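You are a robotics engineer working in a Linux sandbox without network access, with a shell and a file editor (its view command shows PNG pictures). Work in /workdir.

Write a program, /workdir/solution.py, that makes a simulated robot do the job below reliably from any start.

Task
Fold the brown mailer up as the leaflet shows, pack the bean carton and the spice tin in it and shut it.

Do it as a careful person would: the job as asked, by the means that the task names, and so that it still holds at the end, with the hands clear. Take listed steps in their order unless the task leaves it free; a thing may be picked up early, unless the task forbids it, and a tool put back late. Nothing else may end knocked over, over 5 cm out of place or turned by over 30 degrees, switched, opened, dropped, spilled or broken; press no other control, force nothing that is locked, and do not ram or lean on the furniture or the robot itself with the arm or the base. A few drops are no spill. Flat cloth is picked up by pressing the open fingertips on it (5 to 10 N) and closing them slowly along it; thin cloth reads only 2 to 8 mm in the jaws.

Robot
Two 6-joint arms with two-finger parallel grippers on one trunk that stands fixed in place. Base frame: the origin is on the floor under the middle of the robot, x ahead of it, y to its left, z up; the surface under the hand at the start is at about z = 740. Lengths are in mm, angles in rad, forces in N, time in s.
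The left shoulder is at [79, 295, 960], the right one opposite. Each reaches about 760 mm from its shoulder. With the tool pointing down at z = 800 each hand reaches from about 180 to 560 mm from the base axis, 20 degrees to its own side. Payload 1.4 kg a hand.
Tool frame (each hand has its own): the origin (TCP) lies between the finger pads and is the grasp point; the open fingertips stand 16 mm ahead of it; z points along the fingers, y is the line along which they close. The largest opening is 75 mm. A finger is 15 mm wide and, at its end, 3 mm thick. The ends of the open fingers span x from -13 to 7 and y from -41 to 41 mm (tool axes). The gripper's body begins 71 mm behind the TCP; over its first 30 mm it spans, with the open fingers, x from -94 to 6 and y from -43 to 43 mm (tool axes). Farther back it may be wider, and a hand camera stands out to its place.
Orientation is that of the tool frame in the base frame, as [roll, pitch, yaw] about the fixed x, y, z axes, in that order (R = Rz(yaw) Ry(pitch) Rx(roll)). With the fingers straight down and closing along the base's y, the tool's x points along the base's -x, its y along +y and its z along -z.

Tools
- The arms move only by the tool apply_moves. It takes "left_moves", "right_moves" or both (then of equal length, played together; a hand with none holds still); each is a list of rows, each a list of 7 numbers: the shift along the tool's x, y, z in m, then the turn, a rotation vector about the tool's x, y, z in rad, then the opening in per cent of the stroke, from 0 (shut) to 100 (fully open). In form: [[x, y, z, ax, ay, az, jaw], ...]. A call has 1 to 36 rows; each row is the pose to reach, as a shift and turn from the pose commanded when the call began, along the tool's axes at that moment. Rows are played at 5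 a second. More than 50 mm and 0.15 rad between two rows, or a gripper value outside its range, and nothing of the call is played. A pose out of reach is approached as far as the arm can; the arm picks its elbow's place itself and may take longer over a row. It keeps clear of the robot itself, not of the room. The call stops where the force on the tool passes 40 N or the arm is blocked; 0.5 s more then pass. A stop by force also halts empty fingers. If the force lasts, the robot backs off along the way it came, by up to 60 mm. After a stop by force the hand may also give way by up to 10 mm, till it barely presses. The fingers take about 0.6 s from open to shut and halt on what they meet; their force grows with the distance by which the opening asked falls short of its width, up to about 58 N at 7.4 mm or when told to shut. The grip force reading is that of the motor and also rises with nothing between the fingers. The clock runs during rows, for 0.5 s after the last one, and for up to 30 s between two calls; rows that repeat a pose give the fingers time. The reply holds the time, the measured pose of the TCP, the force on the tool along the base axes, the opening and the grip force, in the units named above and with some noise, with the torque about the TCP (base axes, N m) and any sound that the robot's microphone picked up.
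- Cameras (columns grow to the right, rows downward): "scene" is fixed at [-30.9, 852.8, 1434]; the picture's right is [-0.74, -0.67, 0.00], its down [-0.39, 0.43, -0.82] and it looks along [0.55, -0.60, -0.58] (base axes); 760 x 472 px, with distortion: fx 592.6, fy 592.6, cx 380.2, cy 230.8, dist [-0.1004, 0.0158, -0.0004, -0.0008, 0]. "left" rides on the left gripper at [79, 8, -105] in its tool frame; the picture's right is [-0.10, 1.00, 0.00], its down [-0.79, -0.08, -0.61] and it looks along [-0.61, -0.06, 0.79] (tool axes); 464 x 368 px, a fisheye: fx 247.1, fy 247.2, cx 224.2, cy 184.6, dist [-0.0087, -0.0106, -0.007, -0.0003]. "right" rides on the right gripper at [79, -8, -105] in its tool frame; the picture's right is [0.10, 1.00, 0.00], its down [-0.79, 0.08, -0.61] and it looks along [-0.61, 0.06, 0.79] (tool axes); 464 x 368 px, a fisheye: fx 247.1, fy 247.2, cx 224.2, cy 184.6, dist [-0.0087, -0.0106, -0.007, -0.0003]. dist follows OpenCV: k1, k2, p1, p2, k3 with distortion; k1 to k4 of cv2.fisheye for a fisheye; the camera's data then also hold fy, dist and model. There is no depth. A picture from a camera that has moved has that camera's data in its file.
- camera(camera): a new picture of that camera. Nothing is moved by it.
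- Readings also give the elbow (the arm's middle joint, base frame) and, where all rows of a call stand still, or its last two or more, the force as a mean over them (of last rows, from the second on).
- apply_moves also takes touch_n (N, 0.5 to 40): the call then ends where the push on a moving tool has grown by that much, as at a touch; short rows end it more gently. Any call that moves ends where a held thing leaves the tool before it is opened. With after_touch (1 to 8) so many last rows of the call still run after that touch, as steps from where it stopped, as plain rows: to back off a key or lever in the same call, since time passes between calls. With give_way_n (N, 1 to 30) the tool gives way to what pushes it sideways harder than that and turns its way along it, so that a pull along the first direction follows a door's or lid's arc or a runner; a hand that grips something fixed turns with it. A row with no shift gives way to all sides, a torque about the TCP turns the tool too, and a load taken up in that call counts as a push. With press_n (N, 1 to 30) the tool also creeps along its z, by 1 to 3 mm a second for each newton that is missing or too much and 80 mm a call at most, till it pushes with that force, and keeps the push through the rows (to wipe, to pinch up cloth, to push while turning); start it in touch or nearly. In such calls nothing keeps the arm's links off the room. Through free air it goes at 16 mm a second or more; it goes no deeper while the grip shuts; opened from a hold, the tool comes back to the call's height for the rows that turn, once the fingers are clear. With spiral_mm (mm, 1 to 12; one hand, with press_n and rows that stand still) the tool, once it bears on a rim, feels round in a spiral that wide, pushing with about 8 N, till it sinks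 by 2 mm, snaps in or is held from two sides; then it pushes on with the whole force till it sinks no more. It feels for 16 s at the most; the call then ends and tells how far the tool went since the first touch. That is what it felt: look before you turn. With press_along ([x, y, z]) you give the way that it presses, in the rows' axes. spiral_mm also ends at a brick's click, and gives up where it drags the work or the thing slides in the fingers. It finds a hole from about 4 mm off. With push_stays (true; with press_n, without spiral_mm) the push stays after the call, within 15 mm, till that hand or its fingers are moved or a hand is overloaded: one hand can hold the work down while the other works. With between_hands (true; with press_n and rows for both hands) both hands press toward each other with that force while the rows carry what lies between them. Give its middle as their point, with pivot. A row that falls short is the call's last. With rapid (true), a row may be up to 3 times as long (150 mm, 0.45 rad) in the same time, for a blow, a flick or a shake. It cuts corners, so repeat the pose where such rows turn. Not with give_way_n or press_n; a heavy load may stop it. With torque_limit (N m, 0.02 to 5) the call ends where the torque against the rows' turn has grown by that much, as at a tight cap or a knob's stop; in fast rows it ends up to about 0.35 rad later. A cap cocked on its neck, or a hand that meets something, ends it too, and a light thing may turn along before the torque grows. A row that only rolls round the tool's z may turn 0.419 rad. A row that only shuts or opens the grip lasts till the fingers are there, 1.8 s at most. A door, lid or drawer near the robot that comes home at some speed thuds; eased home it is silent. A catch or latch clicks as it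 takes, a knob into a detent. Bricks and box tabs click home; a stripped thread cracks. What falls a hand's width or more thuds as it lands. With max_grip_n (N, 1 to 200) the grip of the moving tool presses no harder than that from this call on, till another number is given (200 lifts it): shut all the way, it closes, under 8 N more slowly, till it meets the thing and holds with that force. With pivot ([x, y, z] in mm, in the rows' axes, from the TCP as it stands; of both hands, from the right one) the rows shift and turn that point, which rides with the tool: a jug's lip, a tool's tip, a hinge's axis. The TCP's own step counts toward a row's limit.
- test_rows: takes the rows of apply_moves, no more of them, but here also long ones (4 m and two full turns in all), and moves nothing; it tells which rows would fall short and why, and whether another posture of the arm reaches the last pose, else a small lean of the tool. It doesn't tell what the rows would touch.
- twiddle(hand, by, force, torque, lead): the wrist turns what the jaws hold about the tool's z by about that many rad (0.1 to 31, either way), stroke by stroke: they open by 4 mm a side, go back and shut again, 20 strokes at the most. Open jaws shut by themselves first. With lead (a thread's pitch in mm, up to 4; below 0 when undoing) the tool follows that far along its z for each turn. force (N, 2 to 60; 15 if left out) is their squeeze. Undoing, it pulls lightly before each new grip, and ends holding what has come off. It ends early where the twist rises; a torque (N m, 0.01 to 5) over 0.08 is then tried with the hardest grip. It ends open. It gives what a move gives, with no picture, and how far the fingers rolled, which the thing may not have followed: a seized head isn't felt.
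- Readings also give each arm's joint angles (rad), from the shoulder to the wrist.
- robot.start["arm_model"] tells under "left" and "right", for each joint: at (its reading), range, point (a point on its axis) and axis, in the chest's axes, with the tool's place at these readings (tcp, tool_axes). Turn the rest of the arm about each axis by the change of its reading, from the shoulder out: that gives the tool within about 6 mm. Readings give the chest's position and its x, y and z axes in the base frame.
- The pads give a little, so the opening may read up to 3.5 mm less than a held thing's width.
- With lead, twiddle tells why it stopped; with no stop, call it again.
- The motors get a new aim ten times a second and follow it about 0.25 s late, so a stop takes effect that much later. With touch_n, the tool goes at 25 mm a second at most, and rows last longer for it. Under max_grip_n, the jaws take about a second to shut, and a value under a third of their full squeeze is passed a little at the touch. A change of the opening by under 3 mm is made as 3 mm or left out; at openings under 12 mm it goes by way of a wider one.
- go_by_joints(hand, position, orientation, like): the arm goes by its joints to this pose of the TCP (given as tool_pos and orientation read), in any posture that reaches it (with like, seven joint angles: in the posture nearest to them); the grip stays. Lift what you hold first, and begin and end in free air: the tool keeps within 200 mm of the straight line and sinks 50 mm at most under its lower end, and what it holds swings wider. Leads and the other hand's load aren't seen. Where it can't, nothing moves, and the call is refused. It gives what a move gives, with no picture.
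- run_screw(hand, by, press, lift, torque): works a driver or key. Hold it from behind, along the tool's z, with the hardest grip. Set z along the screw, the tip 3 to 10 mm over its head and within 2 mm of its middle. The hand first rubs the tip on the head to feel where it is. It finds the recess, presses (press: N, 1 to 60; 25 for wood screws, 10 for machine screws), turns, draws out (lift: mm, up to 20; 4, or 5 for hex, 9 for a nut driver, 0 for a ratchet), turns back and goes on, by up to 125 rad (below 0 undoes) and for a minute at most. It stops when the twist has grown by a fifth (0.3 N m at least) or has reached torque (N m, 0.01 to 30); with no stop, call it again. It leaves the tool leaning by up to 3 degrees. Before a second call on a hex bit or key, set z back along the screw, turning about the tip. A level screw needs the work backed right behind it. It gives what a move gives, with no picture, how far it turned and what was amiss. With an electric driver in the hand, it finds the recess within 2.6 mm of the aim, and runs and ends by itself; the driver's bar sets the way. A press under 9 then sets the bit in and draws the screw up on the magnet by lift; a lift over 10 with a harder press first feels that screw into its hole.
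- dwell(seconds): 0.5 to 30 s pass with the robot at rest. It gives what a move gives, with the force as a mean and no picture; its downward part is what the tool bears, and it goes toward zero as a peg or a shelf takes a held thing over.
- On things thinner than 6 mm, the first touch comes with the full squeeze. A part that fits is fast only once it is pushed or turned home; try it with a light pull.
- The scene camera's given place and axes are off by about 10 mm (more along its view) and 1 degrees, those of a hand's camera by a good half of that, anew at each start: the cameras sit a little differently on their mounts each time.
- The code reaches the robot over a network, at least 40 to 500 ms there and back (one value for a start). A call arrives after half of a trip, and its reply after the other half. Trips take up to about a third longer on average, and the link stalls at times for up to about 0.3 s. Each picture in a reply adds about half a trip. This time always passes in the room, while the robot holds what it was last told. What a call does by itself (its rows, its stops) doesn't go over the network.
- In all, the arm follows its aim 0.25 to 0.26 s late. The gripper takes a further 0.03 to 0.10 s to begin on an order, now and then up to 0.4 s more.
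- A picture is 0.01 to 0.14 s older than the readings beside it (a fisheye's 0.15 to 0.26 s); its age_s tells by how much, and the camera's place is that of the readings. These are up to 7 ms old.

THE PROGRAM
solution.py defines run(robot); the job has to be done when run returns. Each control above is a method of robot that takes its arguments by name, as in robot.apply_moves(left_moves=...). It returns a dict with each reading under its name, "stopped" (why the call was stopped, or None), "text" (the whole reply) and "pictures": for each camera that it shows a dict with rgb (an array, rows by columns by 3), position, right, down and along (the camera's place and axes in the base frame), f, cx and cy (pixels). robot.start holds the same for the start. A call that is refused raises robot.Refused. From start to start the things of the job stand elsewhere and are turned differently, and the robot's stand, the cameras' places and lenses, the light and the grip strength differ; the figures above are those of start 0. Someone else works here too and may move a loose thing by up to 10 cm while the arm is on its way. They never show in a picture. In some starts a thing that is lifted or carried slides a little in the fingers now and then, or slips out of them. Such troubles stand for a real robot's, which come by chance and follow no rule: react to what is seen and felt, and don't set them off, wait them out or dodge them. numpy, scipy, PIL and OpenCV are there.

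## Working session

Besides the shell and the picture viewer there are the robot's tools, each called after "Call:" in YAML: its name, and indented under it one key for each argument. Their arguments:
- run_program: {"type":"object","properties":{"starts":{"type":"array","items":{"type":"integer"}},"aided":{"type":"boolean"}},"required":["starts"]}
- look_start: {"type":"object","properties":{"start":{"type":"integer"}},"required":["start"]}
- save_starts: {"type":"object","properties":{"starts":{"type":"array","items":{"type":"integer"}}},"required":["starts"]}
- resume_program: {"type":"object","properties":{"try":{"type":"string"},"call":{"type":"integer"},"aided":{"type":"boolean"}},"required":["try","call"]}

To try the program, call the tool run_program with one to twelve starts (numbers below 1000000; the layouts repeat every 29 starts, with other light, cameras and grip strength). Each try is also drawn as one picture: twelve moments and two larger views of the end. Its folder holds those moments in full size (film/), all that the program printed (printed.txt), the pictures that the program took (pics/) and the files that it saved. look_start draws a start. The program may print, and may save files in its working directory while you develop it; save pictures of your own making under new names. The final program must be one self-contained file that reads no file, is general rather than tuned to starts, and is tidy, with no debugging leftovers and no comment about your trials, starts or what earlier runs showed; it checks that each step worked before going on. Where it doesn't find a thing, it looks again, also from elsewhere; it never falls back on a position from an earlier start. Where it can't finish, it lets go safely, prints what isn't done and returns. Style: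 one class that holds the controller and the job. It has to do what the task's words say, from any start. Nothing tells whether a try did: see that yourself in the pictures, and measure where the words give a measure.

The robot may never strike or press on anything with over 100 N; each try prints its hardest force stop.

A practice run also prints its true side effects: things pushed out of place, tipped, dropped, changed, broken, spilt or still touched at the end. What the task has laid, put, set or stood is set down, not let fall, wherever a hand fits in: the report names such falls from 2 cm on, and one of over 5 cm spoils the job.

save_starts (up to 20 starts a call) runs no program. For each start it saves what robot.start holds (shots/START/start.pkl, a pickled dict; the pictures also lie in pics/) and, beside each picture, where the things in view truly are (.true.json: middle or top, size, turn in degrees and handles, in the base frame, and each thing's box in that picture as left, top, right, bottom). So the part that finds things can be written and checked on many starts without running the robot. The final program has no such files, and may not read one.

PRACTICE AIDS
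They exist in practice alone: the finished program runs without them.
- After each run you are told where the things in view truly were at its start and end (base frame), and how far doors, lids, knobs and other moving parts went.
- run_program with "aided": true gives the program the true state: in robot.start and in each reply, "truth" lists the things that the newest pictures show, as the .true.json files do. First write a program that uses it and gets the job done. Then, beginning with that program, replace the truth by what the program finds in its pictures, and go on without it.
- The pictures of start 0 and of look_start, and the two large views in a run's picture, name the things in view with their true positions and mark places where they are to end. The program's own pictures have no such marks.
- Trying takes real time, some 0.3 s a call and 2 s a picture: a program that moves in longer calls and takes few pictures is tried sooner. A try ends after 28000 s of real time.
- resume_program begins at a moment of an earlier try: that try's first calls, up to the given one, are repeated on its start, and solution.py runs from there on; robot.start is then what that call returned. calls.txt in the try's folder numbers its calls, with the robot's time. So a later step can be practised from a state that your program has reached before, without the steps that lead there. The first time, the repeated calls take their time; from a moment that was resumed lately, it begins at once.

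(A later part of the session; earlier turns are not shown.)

Call:
run_program:
  starts: [108,110,111,113,115,119,100,101,102,103,104,105]

```text
start 108: the program ran to its end; ended at 1700 s after 998 calls; force stops 0; side effects: none; picture: runs/138_start108/film.png
truly, at the start (base frame, mm): brown mailer middle [308.0, -117.0, 741.0], turned -77.0 degrees; bean carton middle [401.0, 372.0, 751.0], turned 126.0 degrees; brown mailer inside top [312.0, -116.0, 743.0], turned -77.0 degrees; spice tin middle [344.0, -510.0, 749.0], turned 125.0 degrees; brown mailer right wall top middle [347.0, -288.0, 741.0], turned to 0.0 degrees (shut 90.0, open 0.0); brown mailer right inner wall middle [356.0, -323.0, 741.0], turned to 0.0 degrees (shut 90.0, open 0.0); brown mailer right outer wall middle [339.0, -251.0, 741.0], turned to 0.0 degrees (shut 90.0, open 0.0); brown mailer right front ear middle [245.0, -263.0, 741.0], turned to -0.0 degrees (shut 90.0, open 0.0); brown mailer right back ear middle [429.0, -220.0, 741.0], turned to 0.0 degrees (shut 90.0, open 0.0); brown mailer right lid wing middle [520.0, -189.0, 741.0], turned to 0.0 degrees (shut 90.0, open 0.0); brown mailer front wall middle [215.0, -138.0, 741.0], turned to 0.0 degrees (shut 90.0, open 0.0); brown mailer back wall middle [402.0, -96.0, 741.0], turned to -0.0 degrees (shut 90.0, open 0.0); brown mailer lid middle [493.0, -75.0, 741.0], turned to -0.0 degrees (shut 90.0, open 0.0); leaflet middle [660.0, 287.0, 873.0], turned -72.0 degrees; brown mailer left outer wall middle [278.0, 17.0, 741.0], turned to 0.0 degrees (shut 90.0, open 0.0); brown mailer left front ear middle [188.0, -14.0, 741.0], turned to -0.0 degrees (shut 90.0, open 0.0)
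truly, at the end (base frame, mm): brown mailer right wall top middle [428.0, -107.0, 809.0], turned to 90.8 degrees (shut 90.0, open 0.0); brown mailer left wall top middle [415.0, 93.0, 810.0], turned to 88.0 degrees (shut 90.0, open 0.0); brown mailer right outer wall middle [428.0, -111.0, 776.0], turned to 89.6 degrees (shut 90.0, open 0.0); brown mailer right lid wing middle [428.0, -99.0, 782.0], turned to 89.1 degrees (shut 90.0, open 0.0); brown mailer right inner wall middle [427.0, -103.0, 776.0], turned to 88.6 degrees (shut 90.0, open 0.0); brown mailer left outer wall middle [414.0, 96.0, 776.0], turned to 89.6 degrees (shut 90.0, open 0.0); brown mailer left inner wall middle [415.0, 89.0, 776.0], turned to 91.4 degrees (shut 90.0, open 0.0); brown mailer left lid wing middle [416.0, 85.0, 782.0], turned to 89.1 degrees (shut 90.0, open 0.0); leaflet middle [660.0, 287.0, 873.0], turned -72.0 degrees; brown mailer front wall middle [359.0, -11.0, 775.0], turned to 89.3 degrees (shut 90.0, open 0.0); brown mailer tuck flap middle [362.0, -11.0, 774.0], turned to 88.5 degrees (shut 90.0, open 0.0); brown mailer lid middle [421.0, -7.0, 807.0], turned to 91.1 degrees (shut 90.0, open 0.0)
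truly, parts that move: brown mailer right wall top turns from 90 (shut) to 0 (open) degrees: 0 at the start, -0.2 to 99.8 on the way, 90.8 at the end; brown mailer right inner wall turns from 90 (shut) to 0 (open) degrees: 0 at the start, -1.6 to 108 on the way, 88.6 at the end; brown mailer right outer wall turns from 90 (shut) to 0 (open) degrees: 0 at the start, 0 to 90.4 on the way, 89.6 at the end; brown mailer right front ear turns from 90 (shut) to 0 (open) degrees: -0 at the start, -58.2 to 144.7 on the way, 89.5 at the end; brown mailer right back ear turns from 90 (shut) to 0 (open) degrees: 0 at the start, -23.9 to 172 on the way, 89.6 at the end; brown mailer right lid wing turns from 90 (shut) to 0 (open) degrees: 0 at the start, -0.2 to 161.6 on the way, 89.1 at the end; brown mailer front wall turns from 90 (shut) to 0 (open) degrees: 0 at the start, 0 to 155.4 on the way, 89.3 at the end; brown mailer back wall turns from 90 (shut) to 0 (open) degrees: -0 at the start, -0 to 146.8 on the way, 91.1 at the end

start 110: the program ran to its end; ended at 1830 s after 1045 calls; force stops 0; side effects: none; picture: runs/138_start110/film.png
truly, at the start (base frame, mm): brown mailer middle [366.0, -16.0, 741.0], turned -141.0 degrees; bean carton middle [372.0, 425.0, 751.0], turned 151.0 degrees; brown mailer inside top [369.0, -19.0, 743.0], turned -141.0 degrees; spice tin middle [383.0, -421.0, 749.0], turned -23.0 degrees; brown mailer right back ear middle [327.0, -170.0, 741.0], turned to 0.0 degrees (shut 90.0, open 0.0); brown mailer right outer wall middle [260.0, -103.0, 741.0], turned to 0.0 degrees (shut 90.0, open 0.0); brown mailer right wall top middle [231.0, -127.0, 741.0], turned to 0.0 degrees (shut 90.0, open 0.0);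 brown mailer right inner wall middle [203.0, -150.0, 741.0], turned to 0.0 degrees (shut 90.0, open 0.0); brown mailer right lid wing middle [396.0, -237.0, 741.0], turned to 0.0 degrees (shut 90.0, open 0.0); brown mailer back wall middle [427.0, -90.0, 741.0], turned to -0.0 degrees (shut 90.0, open 0.0); brown mailer right front ear middle [208.0, -24.0, 741.0], turned to -0.0 degrees (shut 90.0, open 0.0); brown mailer front wall middle [306.0, 58.0, 741.0], turned to 0.0 degrees (shut 90.0, open 0.0); brown mailer left front ear middle [405.0, 138.0, 741.0], turned to -0.0 degrees (shut 90.0, open 0.0); brown mailer lid middle [486.0, -162.0, 741.0], turned to -0.0 degrees (shut 90.0, open 0.0); brown mailer left outer wall middle [473.0, 71.0, 741.0], turned to 0.0 degrees (shut 90.0, open 0.0); brown mailer left wall top middle [502.0, 95.0, 741.0], turned to 0.0 degrees (shut 90.0, open 0.0)
truly, at the end (base frame, mm): brown mailer right wall top middle [442.0, -106.0, 809.0], turned to 90.9 degrees (shut 90.0, open 0.0); brown mailer left wall top middle [427.0, 94.0, 810.0], turned to 88.5 degrees (shut 90.0, open 0.0); brown mailer right outer wall middle [442.0, -110.0, 776.0], turned to 89.6 degrees (shut 90.0, open 0.0); brown mailer right lid wing middle [443.0, -98.0, 782.0], turned to 89.1 degrees (shut 90.0, open 0.0); brown mailer right inner wall middle [442.0, -102.0, 776.0], turned to 88.5 degrees (shut 90.0, open 0.0); brown mailer left outer wall middle [426.0, 97.0, 776.0], turned to 89.6 degrees (shut 90.0, open 0.0); brown mailer left inner wall middle [427.0, 90.0, 776.0], turned to 90.9 degrees (shut 90.0, open 0.0); brown mailer left lid wing middle [428.0, 86.0, 782.0], turned to 89.4 degrees (shut 90.0, open 0.0); brown mailer front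 wall middle [373.0, -11.0, 775.0], turned to 89.3 degrees (shut 90.0, open 0.0); brown mailer tuck flap middle [376.0, -11.0, 774.0], turned to 88.3 degrees (shut 90.0, open 0.0); brown mailer lid middle [435.0, -6.0, 807.0], turned to 91.3 degrees (shut 90.0, open 0.0)
truly, parts that move: brown mailer right back ear turns from 90 (shut) to 0 (open) degrees: 0 at the start, -23.3 to 163.4 on the way, 89.6 at the end; brown mailer right outer wall turns from 90 (shut) to 0 (open) degrees: 0 at the start, 0 to 90.4 on the way, 89.6 at the end; brown mailer right wall top turns from 90 (shut) to 0 (open) degrees: 0 at the start, -0.2 to 99.8 on the way, 90.9 at the end; brown mailer right inner wall turns from 90 (shut) to 0 (open) degrees: 0 at the start, -1.3 to 99.1 on the way, 88.5 at the end; brown mailer right lid wing turns from 90 (shut) to 0 (open) degrees: 0 at the start, 0 to 162.8 on the way, 89.1 at the end; brown mailer back wall turns from 90 (shut) to 0 (open) degrees: -0 at the start, -0 to 147 on the way, 90.9 at the end; brown mailer right front ear turns from 90 (shut) to 0 (open) degrees: -0 at the start, -66.3 to 148.4 on the way, 89.5 at the end; brown mailer front wall turns from 90 (shut) to 0 (open) degrees: 0 at the start, 0 to 157.7 on the way, 89.3 at the end
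Trouble: the bean carton has slipped from the fingers
Trouble: the bean carton has slipped from the fingers

start 111: the program ran to its end; ended at 1703 s after 951 calls; force stops 0; side effects: none; picture: runs/138_start111/film.png
truly, at the start (base frame, mm): brown mailer middle [532.0, 112.0, 741.0], turned 139.0 degrees; bean carton middle [433.0, 423.0, 751.0], turned -39.0 degrees; brown mailer inside top [529.0, 109.0, 743.0], turned 139.0 degrees; spice tin middle [399.0, -410.0, 749.0], turned -153.0 degrees; brown mailer right inner wall middle [371.0, 249.0, 741.0], turned to 0.0 degrees (shut 90.0, open 0.0); brown mailer right wall top middle [399.0, 225.0, 741.0], turned to 0.0 degrees (shut 90.0, open 0.0); brown mailer right outer wall middle [427.0, 201.0, 741.0], turned to 0.0 degrees (shut 90.0, open 0.0); brown mailer right back ear middle [374.0, 123.0, 741.0], turned to 0.0 degrees (shut 90.0, open 0.0); brown mailer right front ear middle [496.0, 266.0, 741.0], turned to -0.0 degrees (shut 90.0, open 0.0); brown mailer right lid wing middle [319.0, 44.0, 741.0], turned to 0.0 degrees (shut 90.0, open 0.0); brown mailer back wall middle [470.0, 39.0, 741.0], turned to -0.0 degrees (shut 90.0, open 0.0); brown mailer front wall middle [594.0, 184.0, 741.0], turned to 0.0 degrees (shut 90.0, open 0.0); brown mailer lid middle [409.0, -32.0, 741.0], turned to -0.0 degrees (shut 90.0, open 0.0); brown mailer tuck flap middle [350.0, -101.0, 741.0], turned to -0.0 degrees (shut 90.0, open 0.0); brown mailer left back ear middle [568.0, -43.0, 741.0], turned to 0.0 degrees (shut 90.0, open 0.0); brown mailer left outer wall middle [636.0, 22.0, 741.0], turned to 0.0 degrees (shut 90.0, open 0.0)
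truly, at the end (base frame, mm): brown mailer right wall top middle [426.0, -109.0, 810.0], turned to 89.4 degrees (shut 90.0, open 0.0); brown mailer left wall top middle [416.0, 91.0, 810.0], turned to 88.1 degrees (shut 90.0, open 0.0); brown mailer right outer wall middle [426.0, -112.0, 776.0], turned to 89.6 degrees (shut 90.0, open 0.0); brown mailer left outer wall middle [416.0, 95.0, 776.0], turned to 89.6 degrees (shut 90.0, open 0.0); brown mailer right lid wing middle [426.0, -101.0, 782.0], turned to 89.1 degrees (shut 90.0, open 0.0); brown mailer right inner wall middle [425.0, -105.0, 776.0], turned to 90.0 degrees (shut 90.0, open 0.0); brown mailer left inner wall middle [416.0, 88.0, 776.0], turned to 91.3 degrees (shut 90.0, open 0.0); brown mailer left lid wing middle [417.0, 84.0, 782.0], turned to 89.2 degrees (shut 90.0, open 0.0); brown mailer front wall middle [359.0, -12.0, 775.0], turned to 89.3 degrees (shut 90.0, open 0.0); brown mailer lid middle [421.0, -9.0, 807.0], turned to 91.1 degrees (shut 90.0, open 0.0); brown mailer tuck flap middle [362.0, -12.0, 774.0], turned to 88.5 degrees (shut 90.0, open 0.0); brown mailer back wall middle [482.0, -6.0, 776.0], turned to 91.1 degrees (shut 90.0, open 0.0)
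truly, parts that move: brown mailer right inner wall turns from 90 (shut) to 0 (open) degrees: 0 at the start, -1 to 109.6 on the way, 90 at the end; brown mailer right wall top turns from 90 (shut) to 0 (open) degrees: 0 at the start, 0 to 99.7 on the way, 89.4 at the end; brown mailer right outer wall turns from 90 (shut) to 0 (open) degrees: 0 at the start, 0 to 90.4 on the way, 89.6 at the end; brown mailer right back ear turns from 90 (shut) to 0 (open) degrees: 0 at the start, -29.9 to 163.8 on the way, 89.6 at the end; brown mailer right front ear turns from 90 (shut) to 0 (open) degrees: -0 at the start, -64.2 to 149.9 on the way, 89.5 at the end; brown mailer right lid wing turns from 90 (shut) to 0 (open) degrees: 0 at the start, 0 to 160.6 on the way, 89.1 at the end; brown mailer back wall turns from 90 (shut) to 0 (open) degrees: -0 at the start, -0 to 149.4 on the way, 91.1 at the end; brown mailer front wall turns from 90 (shut) to 0 (open) degrees: 0 at the start, 0 to 157.1 on the way, 89.3 at the end

start 113: the program ran to its end; ended at 1594 s after 933 calls; force stops 0; side effects: none; picture: runs/138_start113/film.png
truly, at the start (base frame, mm): brown mailer middle [472.0, -80.0, 741.0], turned 155.0 degrees; bean carton middle [317.0, 304.0, 751.0], turned 119.0 degrees; brown mailer inside top [470.0, -84.0, 743.0], turned 155.0 degrees; spice tin middle [491.0, -475.0, 749.0], turned 124.0 degrees; brown mailer right inner wall middle [279.0, 8.0, 741.0], turned to 0.0 degrees (shut 90.0, open 0.0); brown mailer right wall top middle [313.0, -8.0, 741.0], turned to 0.0 degrees (shut 90.0, open 0.0); brown mailer right outer wall middle [347.0, -23.0, 741.0], turned to 0.0 degrees (shut 90.0, open 0.0); brown mailer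 right front ear middle [395.0, 59.0, 741.0], turned to -0.0 degrees (shut 90.0, open 0.0); brown mailer right back ear middle [317.0, -113.0, 741.0], turned to 0.0 degrees (shut 90.0, open 0.0); brown mailer right lid wing middle [286.0, -204.0, 741.0], turned to 0.0 degrees (shut 90.0, open 0.0); brown mailer lid middle [393.0, -252.0, 741.0], turned to -0.0 degrees (shut 90.0, open 0.0); brown mailer back wall middle [432.0, -167.0, 741.0], turned to -0.0 degrees (shut 90.0, open 0.0); brown mailer front wall middle [511.0, 7.0, 741.0], turned to 0.0 degrees (shut 90.0, open 0.0); brown mailer tuck flap middle [356.0, -335.0, 741.0], turned to -0.0 degrees (shut 90.0, open 0.0); brown mailer left lid wing middle [500.0, -302.0, 741.0], turned to 0.0 degrees (shut 90.0, open 0.0); brown mailer left back ear middle [549.0, -219.0, 741.0], turned to 0.0 degrees (shut 90.0, open 0.0)
truly, at the end (base frame, mm): brown mailer right wall top middle [435.0, -105.0, 809.0], turned to 92.0 degrees (shut 90.0, open 0.0); brown mailer left wall top middle [422.0, 95.0, 810.0], turned to 88.6 degrees (shut 90.0, open 0.0); brown mailer right outer wall middle [435.0, -108.0, 776.0], turned to 89.6 degrees (shut 90.0, open 0.0); brown mailer left outer wall middle [422.0, 98.0, 776.0], turned to 89.6 degrees (shut 90.0, open 0.0); brown mailer right lid wing middle [435.0, -97.0, 782.0], turned to 89.1 degrees (shut 90.0, open 0.0); brown mailer right inner wall middle [435.0, -101.0, 776.0], turned to 87.4 degrees (shut 90.0, open 0.0); brown mailer left inner wall middle [422.0, 91.0, 776.0], turned to 90.8 degrees (shut 90.0, open 0.0); brown mailer left lid wing middle [423.0, 87.0, 782.0], turned to 89.1 degrees (shut 90.0, open 0.0); brown mailer front wall middle [367.0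, -9.0, 775.0], turned to 89.2 degrees (shut 90.0, open 0.0); brown mailer lid middle [429.0, -5.0, 807.0], turned to 91.1 degrees (shut 90.0, open 0.0)
truly, parts that move: brown mailer right inner wall turns from 90 (shut) to 0 (open) degrees: 0 at the start, -1.1 to 99.8 on the way, 87.4 at the end; brown mailer right wall top turns from 90 (shut) to 0 (open) degrees: 0 at the start, 0 to 99.3 on the way, 92 at the end; brown mailer right outer wall turns from 90 (shut) to 0 (open) degrees: 0 at the start, 0 to 90.4 on the way, 89.6 at the end; brown mailer right front ear turns from 90 (shut) to 0 (open) degrees: -0 at the start, -67.2 to 152 on the way, 89.5 at the end; brown mailer right back ear turns from 90 (shut) to 0 (open) degrees: 0 at the start, -26.3 to 167.5 on the way, 89.6 at the end; brown mailer right lid wing turns from 90 (shut) to 0 (open) degrees: 0 at the start, 0 to 161.2 on the way, 89.1 at the end; brown mailer lid turns from 90 (shut) to 0 (open) degrees: -0 at the start, -31 to 91.1 on the way, 91.1 at the end; brown mailer back wall turns from 90 (shut) to 0 (open) degrees: -0 at the start, -0 to 148.3 on the way, 91.1 at the end

start 115: the program ran to its end; ended at 1578 s after 932 calls; force stops 0; side effects: none; picture: runs/138_start115/film.png
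truly, at the start (base frame, mm): brown mailer middle [435.0, -87.0, 741.0], turned -105.0 degrees; bean carton middle [489.0, 320.0, 751.0], turned -53.0 degrees; brown mailer inside top [439.0, -88.0, 743.0], turned -105.0 degrees; spice tin middle [554.0, -488.0, 749.0], turned 128.0 degrees; brown mailer right inner wall middle [378.0, -291.0, 741.0], turned to 0.0 degrees (shut 90.0, open 0.0); brown mailer right wall top middle [388.0, -255.0, 741.0], turned to 0.0 degrees (shut 90.0, open 0.0); brown mailer right front ear middle [310.0, -184.0, 741.0], turned to -0.0 degrees (shut 90.0, open 0.0); brown mailer right outer wall middle [398.0, -219.0, 741.0], turned to 0.0 degrees (shut 90.0, open 0.0); brown mailer left inner wall middle [491.0, 117.0, 741.0], turned to 0.0 degrees (shut 90.0, open 0.0); brown mailer left front ear middle [378.0, 61.0, 741.0], turned to -0.0 degrees (shut 90.0, open 0.0)
truly, at the end (base frame, mm): brown mailer right wall top middle [440.0, -109.0, 810.0], turned to 89.0 degrees (shut 90.0, open 0.0); brown mailer left wall top middle [437.0, 91.0, 810.0], turned to 87.7 degrees (shut 90.0, open 0.0); brown mailer right outer wall middle [440.0, -113.0, 776.0], turned to 89.6 degrees (shut 90.0, open 0.0); brown mailer right lid wing middle [440.0, -101.0, 782.0], turned to 89.1 degrees (shut 90.0, open 0.0); brown mailer right inner wall middle [439.0, -106.0, 776.0], turned to 90.4 degrees (shut 90.0, open 0.0); brown mailer left outer wall middle [437.0, 94.0, 776.0], turned to 89.6 degrees (shut 90.0, open 0.0); brown mailer left inner wall middle [437.0, 87.0, 776.0], turned to 91.7 degrees (shut 90.0, open 0.0); brown mailer left lid wing middle [438.0, 83.0, 782.0], turned to 89.1 degrees (shut 90.0, open 0.0);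 brown mailer front wall middle [376.0, -10.0, 775.0], turned to 89.2 degrees (shut 90.0, open 0.0); brown mailer lid middle [438.0, -9.0, 807.0], turned to 91.1 degrees (shut 90.0, open 0.0)
truly, parts that move: brown mailer right inner wall turns from 90 (shut) to 0 (open) degrees: 0 at the start, 0 to 109.4 on the way, 90.4 at the end; brown mailer right wall top turns from 90 (shut) to 0 (open) degrees: 0 at the start, 0 to 98.6 on the way, 89 at the end; brown mailer right front ear turns from 90 (shut) to 0 (open) degrees: -0 at the start, -57 to 147.3 on the way, 89.5 at the end; brown mailer right outer wall turns from 90 (shut) to 0 (open) degrees: 0 at the start, 0 to 90.4 on the way, 89.6 at the end; brown mailer left inner wall turns from 90 (shut) to 0 (open) degrees: 0 at the start, -1.2 to 116.1 on the way, 91.7 at the end; brown mailer left front ear turns from 90 (shut) to 0 (open) degrees: -0 at the start, -57 to 148 on the way, 89.5 at the end; brown mailer right back ear turns from 90 (shut) to 0 (open) degrees: 0 at the start, -19.5 to 167.7 on the way, 89.6 at the end; brown mailer front wall turns from 90 (shut) to 0 (open) degrees: 0 at the start, 0 to 155 on the way, 89.2 at the end

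start 119: the program ran to its end; ended at 1749 s after 983 calls; force stops 0; side effects: none; picture: runs/138_start119/film.png
truly, at the start (base frame, mm): brown mailer middle [452.0, -4.0, 741.0], turned -64.0 degrees; bean carton middle [418.0, 373.0, 751.0], turned 166.0 degrees; brown mailer inside top [455.0, -2.0, 743.0], turned -64.0 degrees; spice tin middle [515.0, -398.0, 749.0], turned -27.0 degrees; brown mailer left front ear middle [311.0, 70.0, 741.0], turned to -0.0 degrees (shut 90.0, open 0.0); brown mailer left outer wall middle [392.0, 120.0, 741.0], turned to 0.0 degrees (shut 90.0, open 0.0); brown mailer left wall top middle [376.0, 153.0, 741.0], turned to 0.0 degrees (shut 90.0, open 0.0); brown mailer left inner wall middle [360.0, 186.0, 741.0], turned to 0.0 degrees (shut 90.0, open 0.0); brown mailer front wall middle [366.0, -46.0, 741.0], turned to 0.0 degrees (shut 90.0, open 0.0); brown mailer left back ear middle [481.0, 152.0, 741.0], turned to 0.0 degrees (shut 90.0, open 0.0); brown mailer back wall middle [538.0, 38.0, 741.0], turned to -0.0 degrees (shut 90.0, open 0.0); brown mailer left lid wing middle [572.0, 184.0, 741.0], turned to 0.0 degrees (shut 90.0, open 0.0); brown mailer right front ear middle [423.0, -160.0, 741.0], turned to -0.0 degrees (shut 90.0, open 0.0); brown mailer right outer wall middle [512.0, -128.0, 741.0], turned to 0.0 degrees (shut 90.0, open 0.0); brown mailer lid middle [622.0, 78.0, 741.0], turned to -0.0 degrees (shut 90.0, open 0.0); brown mailer right back ear middle [592.0, -78.0, 741.0], turned to 0.0 degrees (shut 90.0, open 0.0)
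truly, at the end (base frame, mm): brown mailer right wall top middle [424.0, -114.0, 809.0], turned to 90.8 degrees (shut 90.0, open 0.0); brown mailer left wall top middle [411.0, 86.0, 810.0], turned to 88.7 degrees (shut 90.0, open 0.0); brown mailer right outer wall middle [424.0, -117.0, 776.0], turned to 89.6 degrees (shut 90.0, open 0.0); brown mailer right lid wing middle [424.0, -106.0, 782.0], turned to 89.1 degrees (shut 90.0, open 0.0); brown mailer right inner wall middle [424.0, -110.0, 776.0], turned to 88.6 degrees (shut 90.0, open 0.0); brown mailer left outer wall middle [411.0, 90.0, 776.0], turned to 89.6 degrees (shut 90.0, open 0.0); brown mailer left inner wall middle [412.0, 83.0, 776.0], turned to 90.7 degrees (shut 90.0, open 0.0); brown mailer left lid wing middle [412.0, 79.0, 782.0], turned to 89.1 degrees (shut 90.0, open 0.0); brown mailer front wall middle [356.0, -18.0, 775.0], turned to 89.2 degrees (shut 90.0, open 0.0); brown mailer lid middle [418.0, -14.0, 807.0], turned to 91.1 degrees (shut 90.0, open 0.0)
truly, parts that move: brown mailer left front ear turns from 90 (shut) to 0 (open) degrees: -0 at the start, -54.1 to 144.9 on the way, 89.5 at the end; brown mailer left outer wall turns from 90 (shut) to 0 (open) degrees: 0 at the start, -0.4 to 90.8 on the way, 89.6 at the end; brown mailer left wall top turns from 90 (shut) to 0 (open) degrees: 0 at the start, 0 to 90.3 on the way, 88.7 at the end; brown mailer left inner wall turns from 90 (shut) to 0 (open) degrees: 0 at the start, -1.2 to 120.8 on the way, 90.7 at the end; brown mailer front wall turns from 90 (shut) to 0 (open) degrees: 0 at the start, 0 to 154.2 on the way, 89.2 at the end; brown mailer left back ear turns from 90 (shut) to 0 (open) degrees: 0 at the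 start, -27.3 to 165.2 on the way, 89.6 at the end; brown mailer back wall turns from 90 (shut) to 0 (open) degrees: -0 at the start, -0.1 to 148.4 on the way, 91.1 at the end; brown mailer left lid wing turns from 90 (shut) to 0 (open) degrees: 0 at the start, 0 to 172 on the way, 89.1 at the end

start 100: the program ran to its end; ended at 2324 s after 1362 calls; force stops 0; side effects: none; picture: runs/138_start100/film.png
truly, at the start (base frame, mm): brown mailer middle [454.0, -59.0, 741.0], turned 146.0 degrees; bean carton middle [461.0, 280.0, 751.0], turned 44.0 degrees; brown mailer inside top [451.0, -63.0, 743.0], turned 146.0 degrees; spice tin middle [470.0, -418.0, 749.0], turned -92.0 degrees; brown mailer right inner wall middle [278.0, 58.0, 741.0], turned to 0.0 degrees (shut 90.0, open 0.0); brown mailer right wall top middle [308.0, 38.0, 741.0], turned to 0.0 degrees (shut 90.0, open 0.0); brown mailer right front ear middle [400.0, 90.0, 741.0], turned to -0.0 degrees (shut 90.0, open 0.0); brown mailer right outer wall middle [339.0, 17.0, 741.0], turned to -0.0 degrees (shut 90.0, open 0.0); brown mailer right back ear middle [295.0, -67.0, 741.0], turned to 0.0 degrees (shut 90.0, open 0.0); brown mailer front wall middle [507.0, 20.0, 741.0], turned to 0.0 degrees (shut 90.0, open 0.0); brown mailer back wall middle [400.0, -139.0, 741.0], turned to -0.0 degrees (shut 90.0, open 0.0); brown mailer tuck flap middle [298.0, -292.0, 741.0], turned to -0.0 degrees (shut 90.0, open 0.0); brown mailer right lid wing middle [250.0, -152.0, 741.0], turned to 0.0 degrees (shut 90.0, open 0.0); brown mailer left lid wing middle [446.0, -283.0, 741.0], turned to 0.0 degrees (shut 90.0, open 0.0); brown mailer lid middle [348.0, -217.0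, 741.0], turned to -0.0 degrees (shut 90.0, open 0.0); brown mailer left front ear middle [612.0, -52.0, 741.0], turned to -0.0 degrees (shut 90.0, open 0.0)
truly, at the end (base frame, mm): brown mailer middle [434.0, -6.0, 741.0], turned -86.0 degrees; bean carton middle [446.0, 23.0, 754.0], turned -88.0 degrees; brown mailer inside top [438.0, -5.0, 743.0], turned -86.0 degrees; spice tin middle [440.0, -61.0, 752.0], turned 4.0 degrees; brown mailer left lid wing middle [490.0, 116.0, 870.0], turned to -0.0 degrees (shut 90.0, open 0.0); brown mailer right wall top middle [441.0, -106.0, 809.0], turned to 90.9 degrees (shut 90.0, open 0.0); brown mailer right lid wing middle [506.0, -118.0, 870.0], turned to -0.0 degrees (shut 90.0, open 0.0); brown mailer left wall top middle [427.0, 94.0, 810.0], turned to 88.6 degrees (shut 90.0, open 0.0); brown mailer right outer wall middle [441.0, -109.0, 776.0], turned to 89.6 degrees (shut 90.0, open 0.0); brown mailer left outer wall middle [427.0, 98.0, 776.0], turned to 89.6 degrees (shut 90.0, open 0.0); brown mailer right inner wall middle [441.0, -102.0, 776.0], turned to 88.5 degrees (shut 90.0, open 0.0); brown mailer left inner wall middle [427.0, 90.0, 776.0], turned to 90.8 degrees (shut 90.0, open 0.0); brown mailer front wall middle [372.0, -10.0, 775.0], turned to 89.1 degrees (shut 90.0, open 0.0); brown mailer tuck flap middle [501.0, -1.0, 960.0], turned to -1.1 degrees (shut 90.0, open 0.0); brown mailer lid middle [498.0, -1.0, 869.0], turned to -1.3 degrees (shut 90.0, open 0.0); brown mailer back wall middle [496.0, -1.0, 776.0], turned to 89.4 degrees (shut 90.0, open 0.0)
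truly, parts that move: brown mailer right inner wall turns from 90 (shut) to 0 (open) degrees: 0 at the start, -0.9 to 100.1 on the way, 88.5 at the end; brown mailer right wall top turns from 90 (shut) to 0 (open) degrees: 0 at the start, -0.1 to 99.8 on the way, 90.9 at the end; brown mailer right front ear turns from 90 (shut) to 0 (open) degrees: -0 at the start, -67.3 to 150.7 on the way, 89.5 at the end; brown mailer right outer wall turns from 90 (shut) to 0 (open) degrees: -0 at the start, -0 to 90.4 on the way, 89.6 at the end; brown mailer right back ear turns from 90 (shut) to 0 (open) degrees: 0 at the start, -28.3 to 165 on the way, 89.5 at the end; brown mailer front wall turns from 90 (shut) to 0 (open) degrees: 0 at the start, 0 to 158.1 on the way, 89.1 at the end; brown mailer back wall turns from 90 (shut) to 0 (open) degrees: -0 at the start, -0 to 149.1 on the way, 89.4 at the end; brown mailer tuck flap turns from 90 (shut) to 0 (open) degrees: -0 at the start, -1.4 to 6 on the way, -1.1 at the end
Trouble: the bean carton cannot be picked up
Trouble: the bean carton cannot be picked up
Trouble: the bean carton cannot be picked up
Trouble: the bean carton cannot be picked up
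Not done: pack the bean carton, stand the lid up, fold the flaps of the lid, shut the lid.

start 101: the program ran to its end; ended at 1732 s after 928 calls; force stops 0; side effects: none; picture: runs/138_start101/film.png
truly, at the start (base frame, mm): brown mailer middle [397.0, 64.0, 741.0], turned -98.0 degrees; bean carton middle [527.0, 349.0, 751.0], turned 158.0 degrees; brown mailer inside top [401.0, 63.0, 743.0], turned -98.0 degrees; spice tin middle [325.0, -392.0, 749.0], turned -168.0 degrees; brown mailer right wall top middle [371.0, -109.0, 741.0], turned to 0.0 degrees (shut 90.0, open 0.0); brown mailer right inner wall middle [366.0, -146.0, 741.0], turned to 0.0 degrees (shut 90.0, open 0.0); brown mailer right front ear middle [285.0, -49.0, 741.0], turned to -0.0 degrees (shut 90.0, open 0.0); brown mailer right outer wall middle [377.0, -72.0, 741.0], turned to 0.0 degrees (shut 90.0, open 0.0); brown mailer right back ear middle [471.0, -76.0, 741.0], turned to 0.0 degrees (shut 90.0, open 0.0); brown mailer front wall middle [303.0, 78.0, 741.0], turned to 0.0 degrees (shut 90.0, open 0.0); brown mailer back wall middle [491.0, 50.0, 741.0], turned to -0.0 degrees (shut 90.0, open 0.0); brown mailer right lid wing middle [568.0, -80.0, 741.0], turned to 0.0 degrees (shut 90.0, open 0.0); brown mailer left inner wall middle [428.0, 273.0, 741.0], turned to 0.0 degrees (shut 90.0, open 0.0); brown mailer left wall top middle [422.0, 237.0, 741.0], turned to 0.0 degrees (shut 90.0, open 0.0); brown mailer lid middle [584.0, 36.0, 741.0], turned to -0.0 degrees (shut 90.0, open 0.0); brown mailer left front ear middle [322.0, 204.0, 741.0], turned to -0.0 degrees (shut 90.0, open 0.0)
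truly, at the end (base frame, mm): brown mailer right wall top middle [445.0, -111.0, 810.0], turned to 88.2 degrees (shut 90.0, open 0.0); brown mailer left wall top middle [429.0, 88.0, 810.0], turned to 87.8 degrees (shut 90.0, open 0.0); brown mailer right outer wall middle [445.0, -115.0, 776.0], turned to 89.6 degrees (shut 90.0, open 0.0); brown mailer right lid wing middle [445.0, -104.0, 782.0], turned to 89.1 degrees (shut 90.0, open 0.0); brown mailer right inner wall middle [444.0, -108.0, 776.0], turned to 91.2 degrees (shut 90.0, open 0.0); brown mailer left outer wall middle [428.0, 92.0, 776.0], turned to 89.6 degrees (shut 90.0, open 0.0); brown mailer left inner wall middle [429.0, 85.0, 776.0], turned to 91.6 degrees (shut 90.0, open 0.0); brown mailer left lid wing middle [430.0, 81.0, 782.0], turned to 89.1 degrees (shut 90.0, open 0.0); brown mailer front wall middle [375.0, -17.0, 775.0], turned to 89.2 degrees (shut 90.0, open 0.0); brown mailer tuck flap middle [378.0, -16.0, 774.0], turned to 88.6 degrees (shut 90.0, open 0.0); brown mailer lid middle [437.0, -12.0, 807.0], turned to 91.1 degrees (shut 90.0, open 0.0)
truly, parts that move: brown mailer right wall top turns from 90 (shut) to 0 (open) degrees: 0 at the start, 0 to 99.8 on the way, 88.2 at the end; brown mailer right inner wall turns from 90 (shut) to 0 (open) degrees: 0 at the start, -1.5 to 110.2 on the way, 91.2 at the end; brown mailer right front ear turns from 90 (shut) to 0 (open) degrees: -0 at the start, -53.2 to 146.1 on the way, 89.5 at the end; brown mailer right outer wall turns from 90 (shut) to 0 (open) degrees: 0 at the start, 0 to 90.4 on the way, 89.6 at the end; brown mailer right back ear turns from 90 (shut) to 0 (open) degrees: 0 at the start, -22.7 to 166.6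 on the way, 89.5 at the end; brown mailer front wall turns from 90 (shut) to 0 (open) degrees: 0 at the start, 0 to 153.8 on the way, 89.2 at the end; brown mailer back wall turns from 90 (shut) to 0 (open) degrees: -0 at the start, -0 to 146.7 on the way, 91.1 at the end; brown mailer right lid wing turns from 90 (shut) to 0 (open) degrees: 0 at the start, 0 to 159.8 on the way, 89.1 at the end

start 102: the program ran to its end; ended at 1824 s after 1022 calls; force stops 0; side effects: none; picture: runs/138_start102/film.png
truly, at the start (base frame, mm): brown mailer middle [433.0, -171.0, 741.0], turned -79.0 degrees; bean carton middle [387.0, 136.0, 751.0], turned 78.0 degrees; brown mailer inside top [437.0, -170.0, 743.0], turned -79.0 degrees; spice tin middle [257.0, -449.0, 749.0], turned 115.0 degrees; brown mailer right front ear middle [365.0, -314.0, 741.0], turned to -0.0 degrees (shut 90.0, open 0.0); brown mailer left front ear middle [317.0, -64.0, 741.0], turned to -0.0 degrees (shut 90.0, open 0.0); brown mailer front wall middle [340.0, -189.0, 741.0], turned to 0.0 degrees (shut 90.0, open 0.0); brown mailer right outer wall middle [460.0, -306.0, 741.0], turned to 0.0 degrees (shut 90.0, open 0.0); brown mailer right wall top middle [467.0, -343.0, 741.0], turned to 0.0 degrees (shut 90.0, open 0.0); brown mailer left wall top middle [400.0, 1.0, 741.0], turned to 0.0 degrees (shut 90.0, open 0.0); brown mailer left outer wall middle [407.0, -36.0, 741.0], turned to 0.0 degrees (shut 90.0, open 0.0); brown mailer left inner wall middle [393.0, 37.0, 741.0], turned to 0.0 degrees (shut 90.0, open 0.0); brown mailer right inner wall middle [474.0, -379.0, 741.0], turned to 0.0 degrees (shut 90.0, open 0.0); brown mailer right back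 ear middle [550.0, -278.0, 741.0], turned to 0.0 degrees (shut 90.0, open 0.0); brown mailer left back ear middle [502.0, -28.0, 741.0], turned to 0.0 degrees (shut 90.0, open 0.0); brown mailer back wall middle [527.0, -153.0, 741.0], turned to -0.0 degrees (shut 90.0, open 0.0)
truly, at the end (base frame, mm): brown mailer right wall top middle [426.0, -106.0, 810.0], turned to 89.3 degrees (shut 90.0, open 0.0); brown mailer left wall top middle [407.0, 94.0, 810.0], turned to 87.2 degrees (shut 90.0, open 0.0); brown mailer right outer wall middle [426.0, -109.0, 776.0], turned to 89.6 degrees (shut 90.0, open 0.0); brown mailer right lid wing middle [426.0, -98.0, 782.0], turned to 89.1 degrees (shut 90.0, open 0.0); brown mailer right inner wall middle [426.0, -102.0, 776.0], turned to 90.1 degrees (shut 90.0, open 0.0); brown mailer left outer wall middle [407.0, 97.0, 776.0], turned to 89.6 degrees (shut 90.0, open 0.0); brown mailer left inner wall middle [408.0, 90.0, 776.0], turned to 92.2 degrees (shut 90.0, open 0.0); brown mailer left lid wing middle [409.0, 86.0, 782.0], turned to 89.1 degrees (shut 90.0, open 0.0); brown mailer front wall middle [355.0, -12.0, 775.0], turned to 89.2 degrees (shut 90.0, open 0.0); brown mailer tuck flap middle [358.0, -11.0, 774.0], turned to 88.6 degrees (shut 90.0, open 0.0); brown mailer lid middle [417.0, -6.0, 807.0], turned to 91.1 degrees (shut 90.0, open 0.0)
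truly, parts that move: brown mailer right front ear turns from 90 (shut) to 0 (open) degrees: -0 at the start, -58.4 to 146.6 on the way, 89.5 at the end; brown mailer left front ear turns from 90 (shut) to 0 (open) degrees: -0 at the start, -58.4 to 145.5 on the way, 89.5 at the end; brown mailer front wall turns from 90 (shut) to 0 (open) degrees: 0 at the start, 0 to 155.3 on the way, 89.2 at the end; brown mailer right outer wall turns from 90 (shut) to 0 (open) degrees: 0 at the start, 0 to 90.4 on the way, 89.6 at the end; brown mailer right wall top turns from 90 (shut) to 0 (open) degrees: 0 at the start, 0 to 99.2 on the way, 89.3 at the end; brown mailer left wall top turns from 90 (shut) to 0 (open) degrees: 0 at the start, 0 to 89.6 on the way, 87.2 at the end; brown mailer left outer wall turns from 90 (shut) to 0 (open) degrees: 0 at the start, 0 to 90.5 on the way, 89.6 at the end; brown mailer left inner wall turns from 90 (shut) to 0 (open) degrees: 0 at the start, -1.2 to 117.6 on the way, 92.2 at the end

start 103: the program ran to its end; ended at 1692 s after 919 calls; force stops 0; side effects: none; picture: runs/138_start103/film.png
truly, at the start (base frame, mm): brown mailer middle [414.0, 1.0, 741.0], turned 154.0 degrees; bean carton middle [580.0, 313.0, 751.0], turned -134.0 degrees; brown mailer inside top [413.0, -3.0, 743.0], turned 154.0 degrees; spice tin middle [401.0, -489.0, 749.0], turned 80.0 degrees; brown mailer tuck flap middle [290.0, -250.0, 741.0], turned to -0.0 degrees (shut 90.0, open 0.0); brown mailer left lid wing middle [435.0, -222.0, 741.0], turned to 0.0 degrees (shut 90.0, open 0.0); brown mailer right front ear middle [342.0, 142.0, 741.0], turned to -0.0 degrees (shut 90.0, open 0.0); brown mailer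 lid middle [330.0, -169.0, 741.0], turned to -0.0 degrees (shut 90.0, open 0.0); brown mailer right inner wall middle [225.0, 95.0, 741.0], turned to -0.0 degrees (shut 90.0, open 0.0)
truly, at the end (base frame, mm): brown mailer right wall top middle [433.0, -107.0, 809.0], turned to 90.8 degrees (shut 90.0, open 0.0); brown mailer left wall top middle [420.0, 93.0, 810.0], turned to 89.9 degrees (shut 90.0, open 0.0); brown mailer right outer wall middle [433.0, -110.0, 776.0], turned to 89.6 degrees (shut 90.0, open 0.0); brown mailer left outer wall middle [420.0, 96.0, 776.0], turned to 89.6 degrees (shut 90.0, open 0.0); brown mailer right lid wing middle [433.0, -99.0, 782.0], turned to 89.1 degrees (shut 90.0, open 0.0); brown mailer right inner wall middle [432.0, -103.0, 776.0], turned to 88.6 degrees (shut 90.0, open 0.0); brown mailer left inner wall middle [420.0, 89.0, 776.0], turned to 89.5 degrees (shut 90.0, open 0.0); brown mailer left lid wing middle [421.0, 85.0, 782.0], turned to 89.1 degrees (shut 90.0, open 0.0); brown mailer front wall middle [364.0, -11.0, 775.0], turned to 89.3 degrees (shut 90.0, open 0.0); brown mailer lid middle [427.0, -7.0, 807.0], turned to 91.1 degrees (shut 90.0, open 0.0)
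truly, parts that move: brown mailer tuck flap turns from 90 (shut) to 0 (open) degrees: -0 at the start, -1.4 to 132.8 on the way, 88.5 at the end; brown mailer left lid wing turns from 90 (shut) to 0 (open) degrees: 0 at the start, 0 to 172 on the way, 89.1 at the end; brown mailer right front ear turns from 90 (shut) to 0 (open) degrees: -0 at the start, -66.5 to 155.1 on the way, 89.5 at the end; brown mailer lid turns from 90 (shut) to 0 (open) degrees: -0 at the start, -31.4 to 91.1 on the way, 91.1 at the end; brown mailer right inner wall turns from 90 (shut) to 0 (open) degrees: -0 at the start, -0.9 to 99.3 on the way, 88.6 at the end; brown mailer right lid wing turns from 90 (shut) to 0 (open) degrees: 0 at the start, 0 to 162 on the way, 89.1 at the end; brown mailer back wall turns from 90 (shut) to 0 (open) degrees: -0 at the start, -0 to 150.5 on the way, 91.1 at the end; brown mailer left back ear turns from 90 (shut) to 0 (open) degrees: 0 at the start, -33.5 to 171.6 on the way, 89.6 at the end

start 104: the program ran to its end; ended at 2148 s after 1203 calls; force stops 0; side effects: none; picture: runs/138_start104/film.png
truly, at the start (base frame, mm): brown mailer middle [471.0, -203.0, 741.0], turned -112.0 degrees; bean carton middle [567.0, 212.0, 751.0], turned -148.0 degrees; brown mailer inside top [475.0, -204.0, 743.0], turned -112.0 degrees; spice tin middle [514.0, -451.0, 749.0], turned 66.0 degrees; brown mailer right inner wall middle [392.0, -399.0, 741.0], turned to 0.0 degrees (shut 90.0, open 0.0); brown mailer right wall top middle [406.0, -365.0, 741.0], turned to 0.0 degrees (shut 90.0, open 0.0); brown mailer right outer wall middle [420.0, -330.0, 741.0], turned to 0.0 degrees (shut 90.0, open 0.0); brown mailer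 right front ear middle [336.0, -285.0, 741.0], turned to -0.0 degrees (shut 90.0, open 0.0); brown mailer right back ear middle [511.0, -356.0, 741.0], turned to 0.0 degrees (shut 90.0, open 0.0); brown mailer right lid wing middle [603.0, -383.0, 741.0], turned to 0.0 degrees (shut 90.0, open 0.0)
truly, at the end (base frame, mm): brown mailer middle [578.0, 7.0, 741.0], turned -71.0 degrees; bean carton middle [570.0, 38.0, 754.0], turned 107.0 degrees; brown mailer left lid wing middle [545.0, 93.0, 822.0], turned to 89.2 degrees (shut 90.0, open 0.0); brown mailer left wall top middle [546.0, 102.0, 810.0], turned to 87.0 degrees (shut 90.0, open 0.0); brown mailer left outer wall middle [545.0, 105.0, 776.0], turned to 89.6 degrees (shut 90.0, open 0.0); brown mailer left inner wall middle [547.0, 98.0, 776.0], turned to 92.4 degrees (shut 90.0, open 0.0); brown mailer tuck flap middle [517.0, -14.0, 859.0], turned to 67.6 degrees (shut 90.0, open 0.0); brown mailer front wall middle [520.0, -12.0, 775.0], turned to 90.9 degrees (shut 90.0, open 0.0); brown mailer lid middle [588.0, 10.0, 843.0], turned to 54.9 degrees (shut 90.0, open 0.0)
truly, parts that move: brown mailer right inner wall turns from 90 (shut) to 0 (open) degrees: 0 at the start, -1.1 to 109.1 on the way, 90.5 at the end; brown mailer right wall top turns from 90 (shut) to 0 (open) degrees: 0 at the start, 0 to 98.7 on the way, 88.9 at the end; brown mailer right outer wall turns from 90 (shut) to 0 (open) degrees: 0 at the start, -0.1 to 90.4 on the way, 89.6 at the end; brown mailer right front ear turns from 90 (shut) to 0 (open) degrees: -0 at the start, -58.1 to 151.6 on the way, 89.6 at the end; brown mailer right back ear turns from 90 (shut) to 0 (open) degrees: 0 at the start, -20.9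 to 162.1 on the way, 89.6 at the end; brown mailer right lid wing turns from 90 (shut) to 0 (open) degrees: 0 at the start, 0 to 165.4 on the way, 88.4 at the end; brown mailer front wall turns from 90 (shut) to 0 (open) degrees: 0 at the start, 0 to 155.3 on the way, 90.9 at the end; brown mailer back wall turns from 90 (shut) to 0 (open) degrees: -0 at the start, -0 to 146.1 on the way, 91.1 at the end
Not done: set the box straight, set the wings square, shut the lid.

start 105: the program ran to its end; ended at 1726 s after 906 calls; force stops 0; side effects: none; picture: runs/138_start105/film.png
truly, at the start (base frame, mm): brown mailer middle [374.0, 34.0, 741.0], turned -62.0 degrees; bean carton middle [528.0, 326.0, 751.0], turned 5.0 degrees; brown mailer inside top [378.0, 36.0, 743.0], turned -62.0 degrees; spice tin middle [381.0, -238.0, 749.0], turned 91.0 degrees; brown mailer left inner wall middle [275.0, 221.0, 741.0], turned to 0.0 degrees (shut 90.0, open 0.0); brown mailer left wall top middle [292.0, 189.0, 741.0], turned to 0.0 degrees (shut 90.0, open 0.0); brown mailer left back ear middle [398.0, 191.0, 741.0], turned to 0.0 degrees (shut 90.0, open 0.0); brown mailer left outer wall middle [310.0, 156.0, 741.0], turned to 0.0 degrees (shut 90.0, open 0.0); brown mailer left lid wing middle [487.0, 227.0, 741.0], turned to 0.0 degrees (shut 90.0, open 0.0); brown mailer right front ear middle [351.0, -122.0, 741.0], turned to -0.0 degrees (shut 90.0, open 0.0); brown mailer right inner wall middle [474.0, -152.0, 741.0], turned to 0.0 degrees (shut 90.0, open 0.0); brown mailer left front ear middle [231.0, 103.0, 741.0], turned to -0.0 degrees (shut 90.0, open 0.0)
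truly, at the end (base frame, mm): brown mailer right wall top middle [443.0, -109.0, 810.0], turned to 90.2 degrees (shut 90.0, open 0.0); brown mailer left wall top middle [428.0, 91.0, 810.0], turned to 87.3 degrees (shut 90.0, open 0.0); brown mailer right outer wall middle [444.0, -112.0, 776.0], turned to 89.6 degrees (shut 90.0, open 0.0); brown mailer right lid wing middle [443.0, -101.0, 782.0], turned to 89.1 degrees (shut 90.0, open 0.0); brown mailer right inner wall middle [443.0, -105.0, 776.0], turned to 89.2 degrees (shut 90.0, open 0.0); brown mailer left outer wall middle [428.0, 94.0, 776.0], turned to 89.6 degrees (shut 90.0, open 0.0); brown mailer left inner wall middle [429.0, 87.0, 776.0], turned to 92.1 degrees (shut 90.0, open 0.0); brown mailer left lid wing middle [430.0, 83.0, 782.0], turned to 89.1 degrees (shut 90.0, open 0.0); brown mailer front wall middle [374.0, -14.0, 775.0], turned to 89.2 degrees (shut 90.0, open 0.0); brown mailer lid middle [436.0, -9.0, 807.0], turned to 91.1 degrees (shut 90.0, open 0.0); brown mailer back wall middle [496.0, -5.0, 776.0], turned to 91.1 degrees (shut 90.0, open 0.0); leaflet middle [747.0, 383.0, 873.0], turned -76.0 degrees
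truly, parts that move: brown mailer left inner wall turns from 90 (shut) to 0 (open) degrees: 0 at the start, -1.1 to 112.2 on the way, 92.1 at the end; brown mailer left wall top turns from 90 (shut) to 0 (open) degrees: 0 at the start, 0 to 89.7 on the way, 87.3 at the end; brown mailer left back ear turns from 90 (shut) to 0 (open) degrees: 0 at the start, -26.4 to 166.5 on the way, 89.6 at the end; brown mailer left outer wall turns from 90 (shut) to 0 (open) degrees: 0 at the start, 0 to 90.4 on the way, 89.6 at the end; brown mailer left lid wing turns from 90 (shut) to 0 (open) degrees: 0 at the start, 0 to 172 on the way, 89.1 at the end; brown mailer right front ear turns from 90 (shut) to 0 (open) degrees: -0 at the start, -59.1 to 145.5 on the way, 89.5 at the end; brown mailer right inner wall turns from 90 (shut) to 0 (open) degrees: 0 at the start, -1.5 to 99.5 on the way, 89.2 at the end; brown mailer left front ear turns from 90 (shut) to 0 (open) degrees: -0 at the start, -59.1 to 146.9 on the way, 89.5 at the end
```

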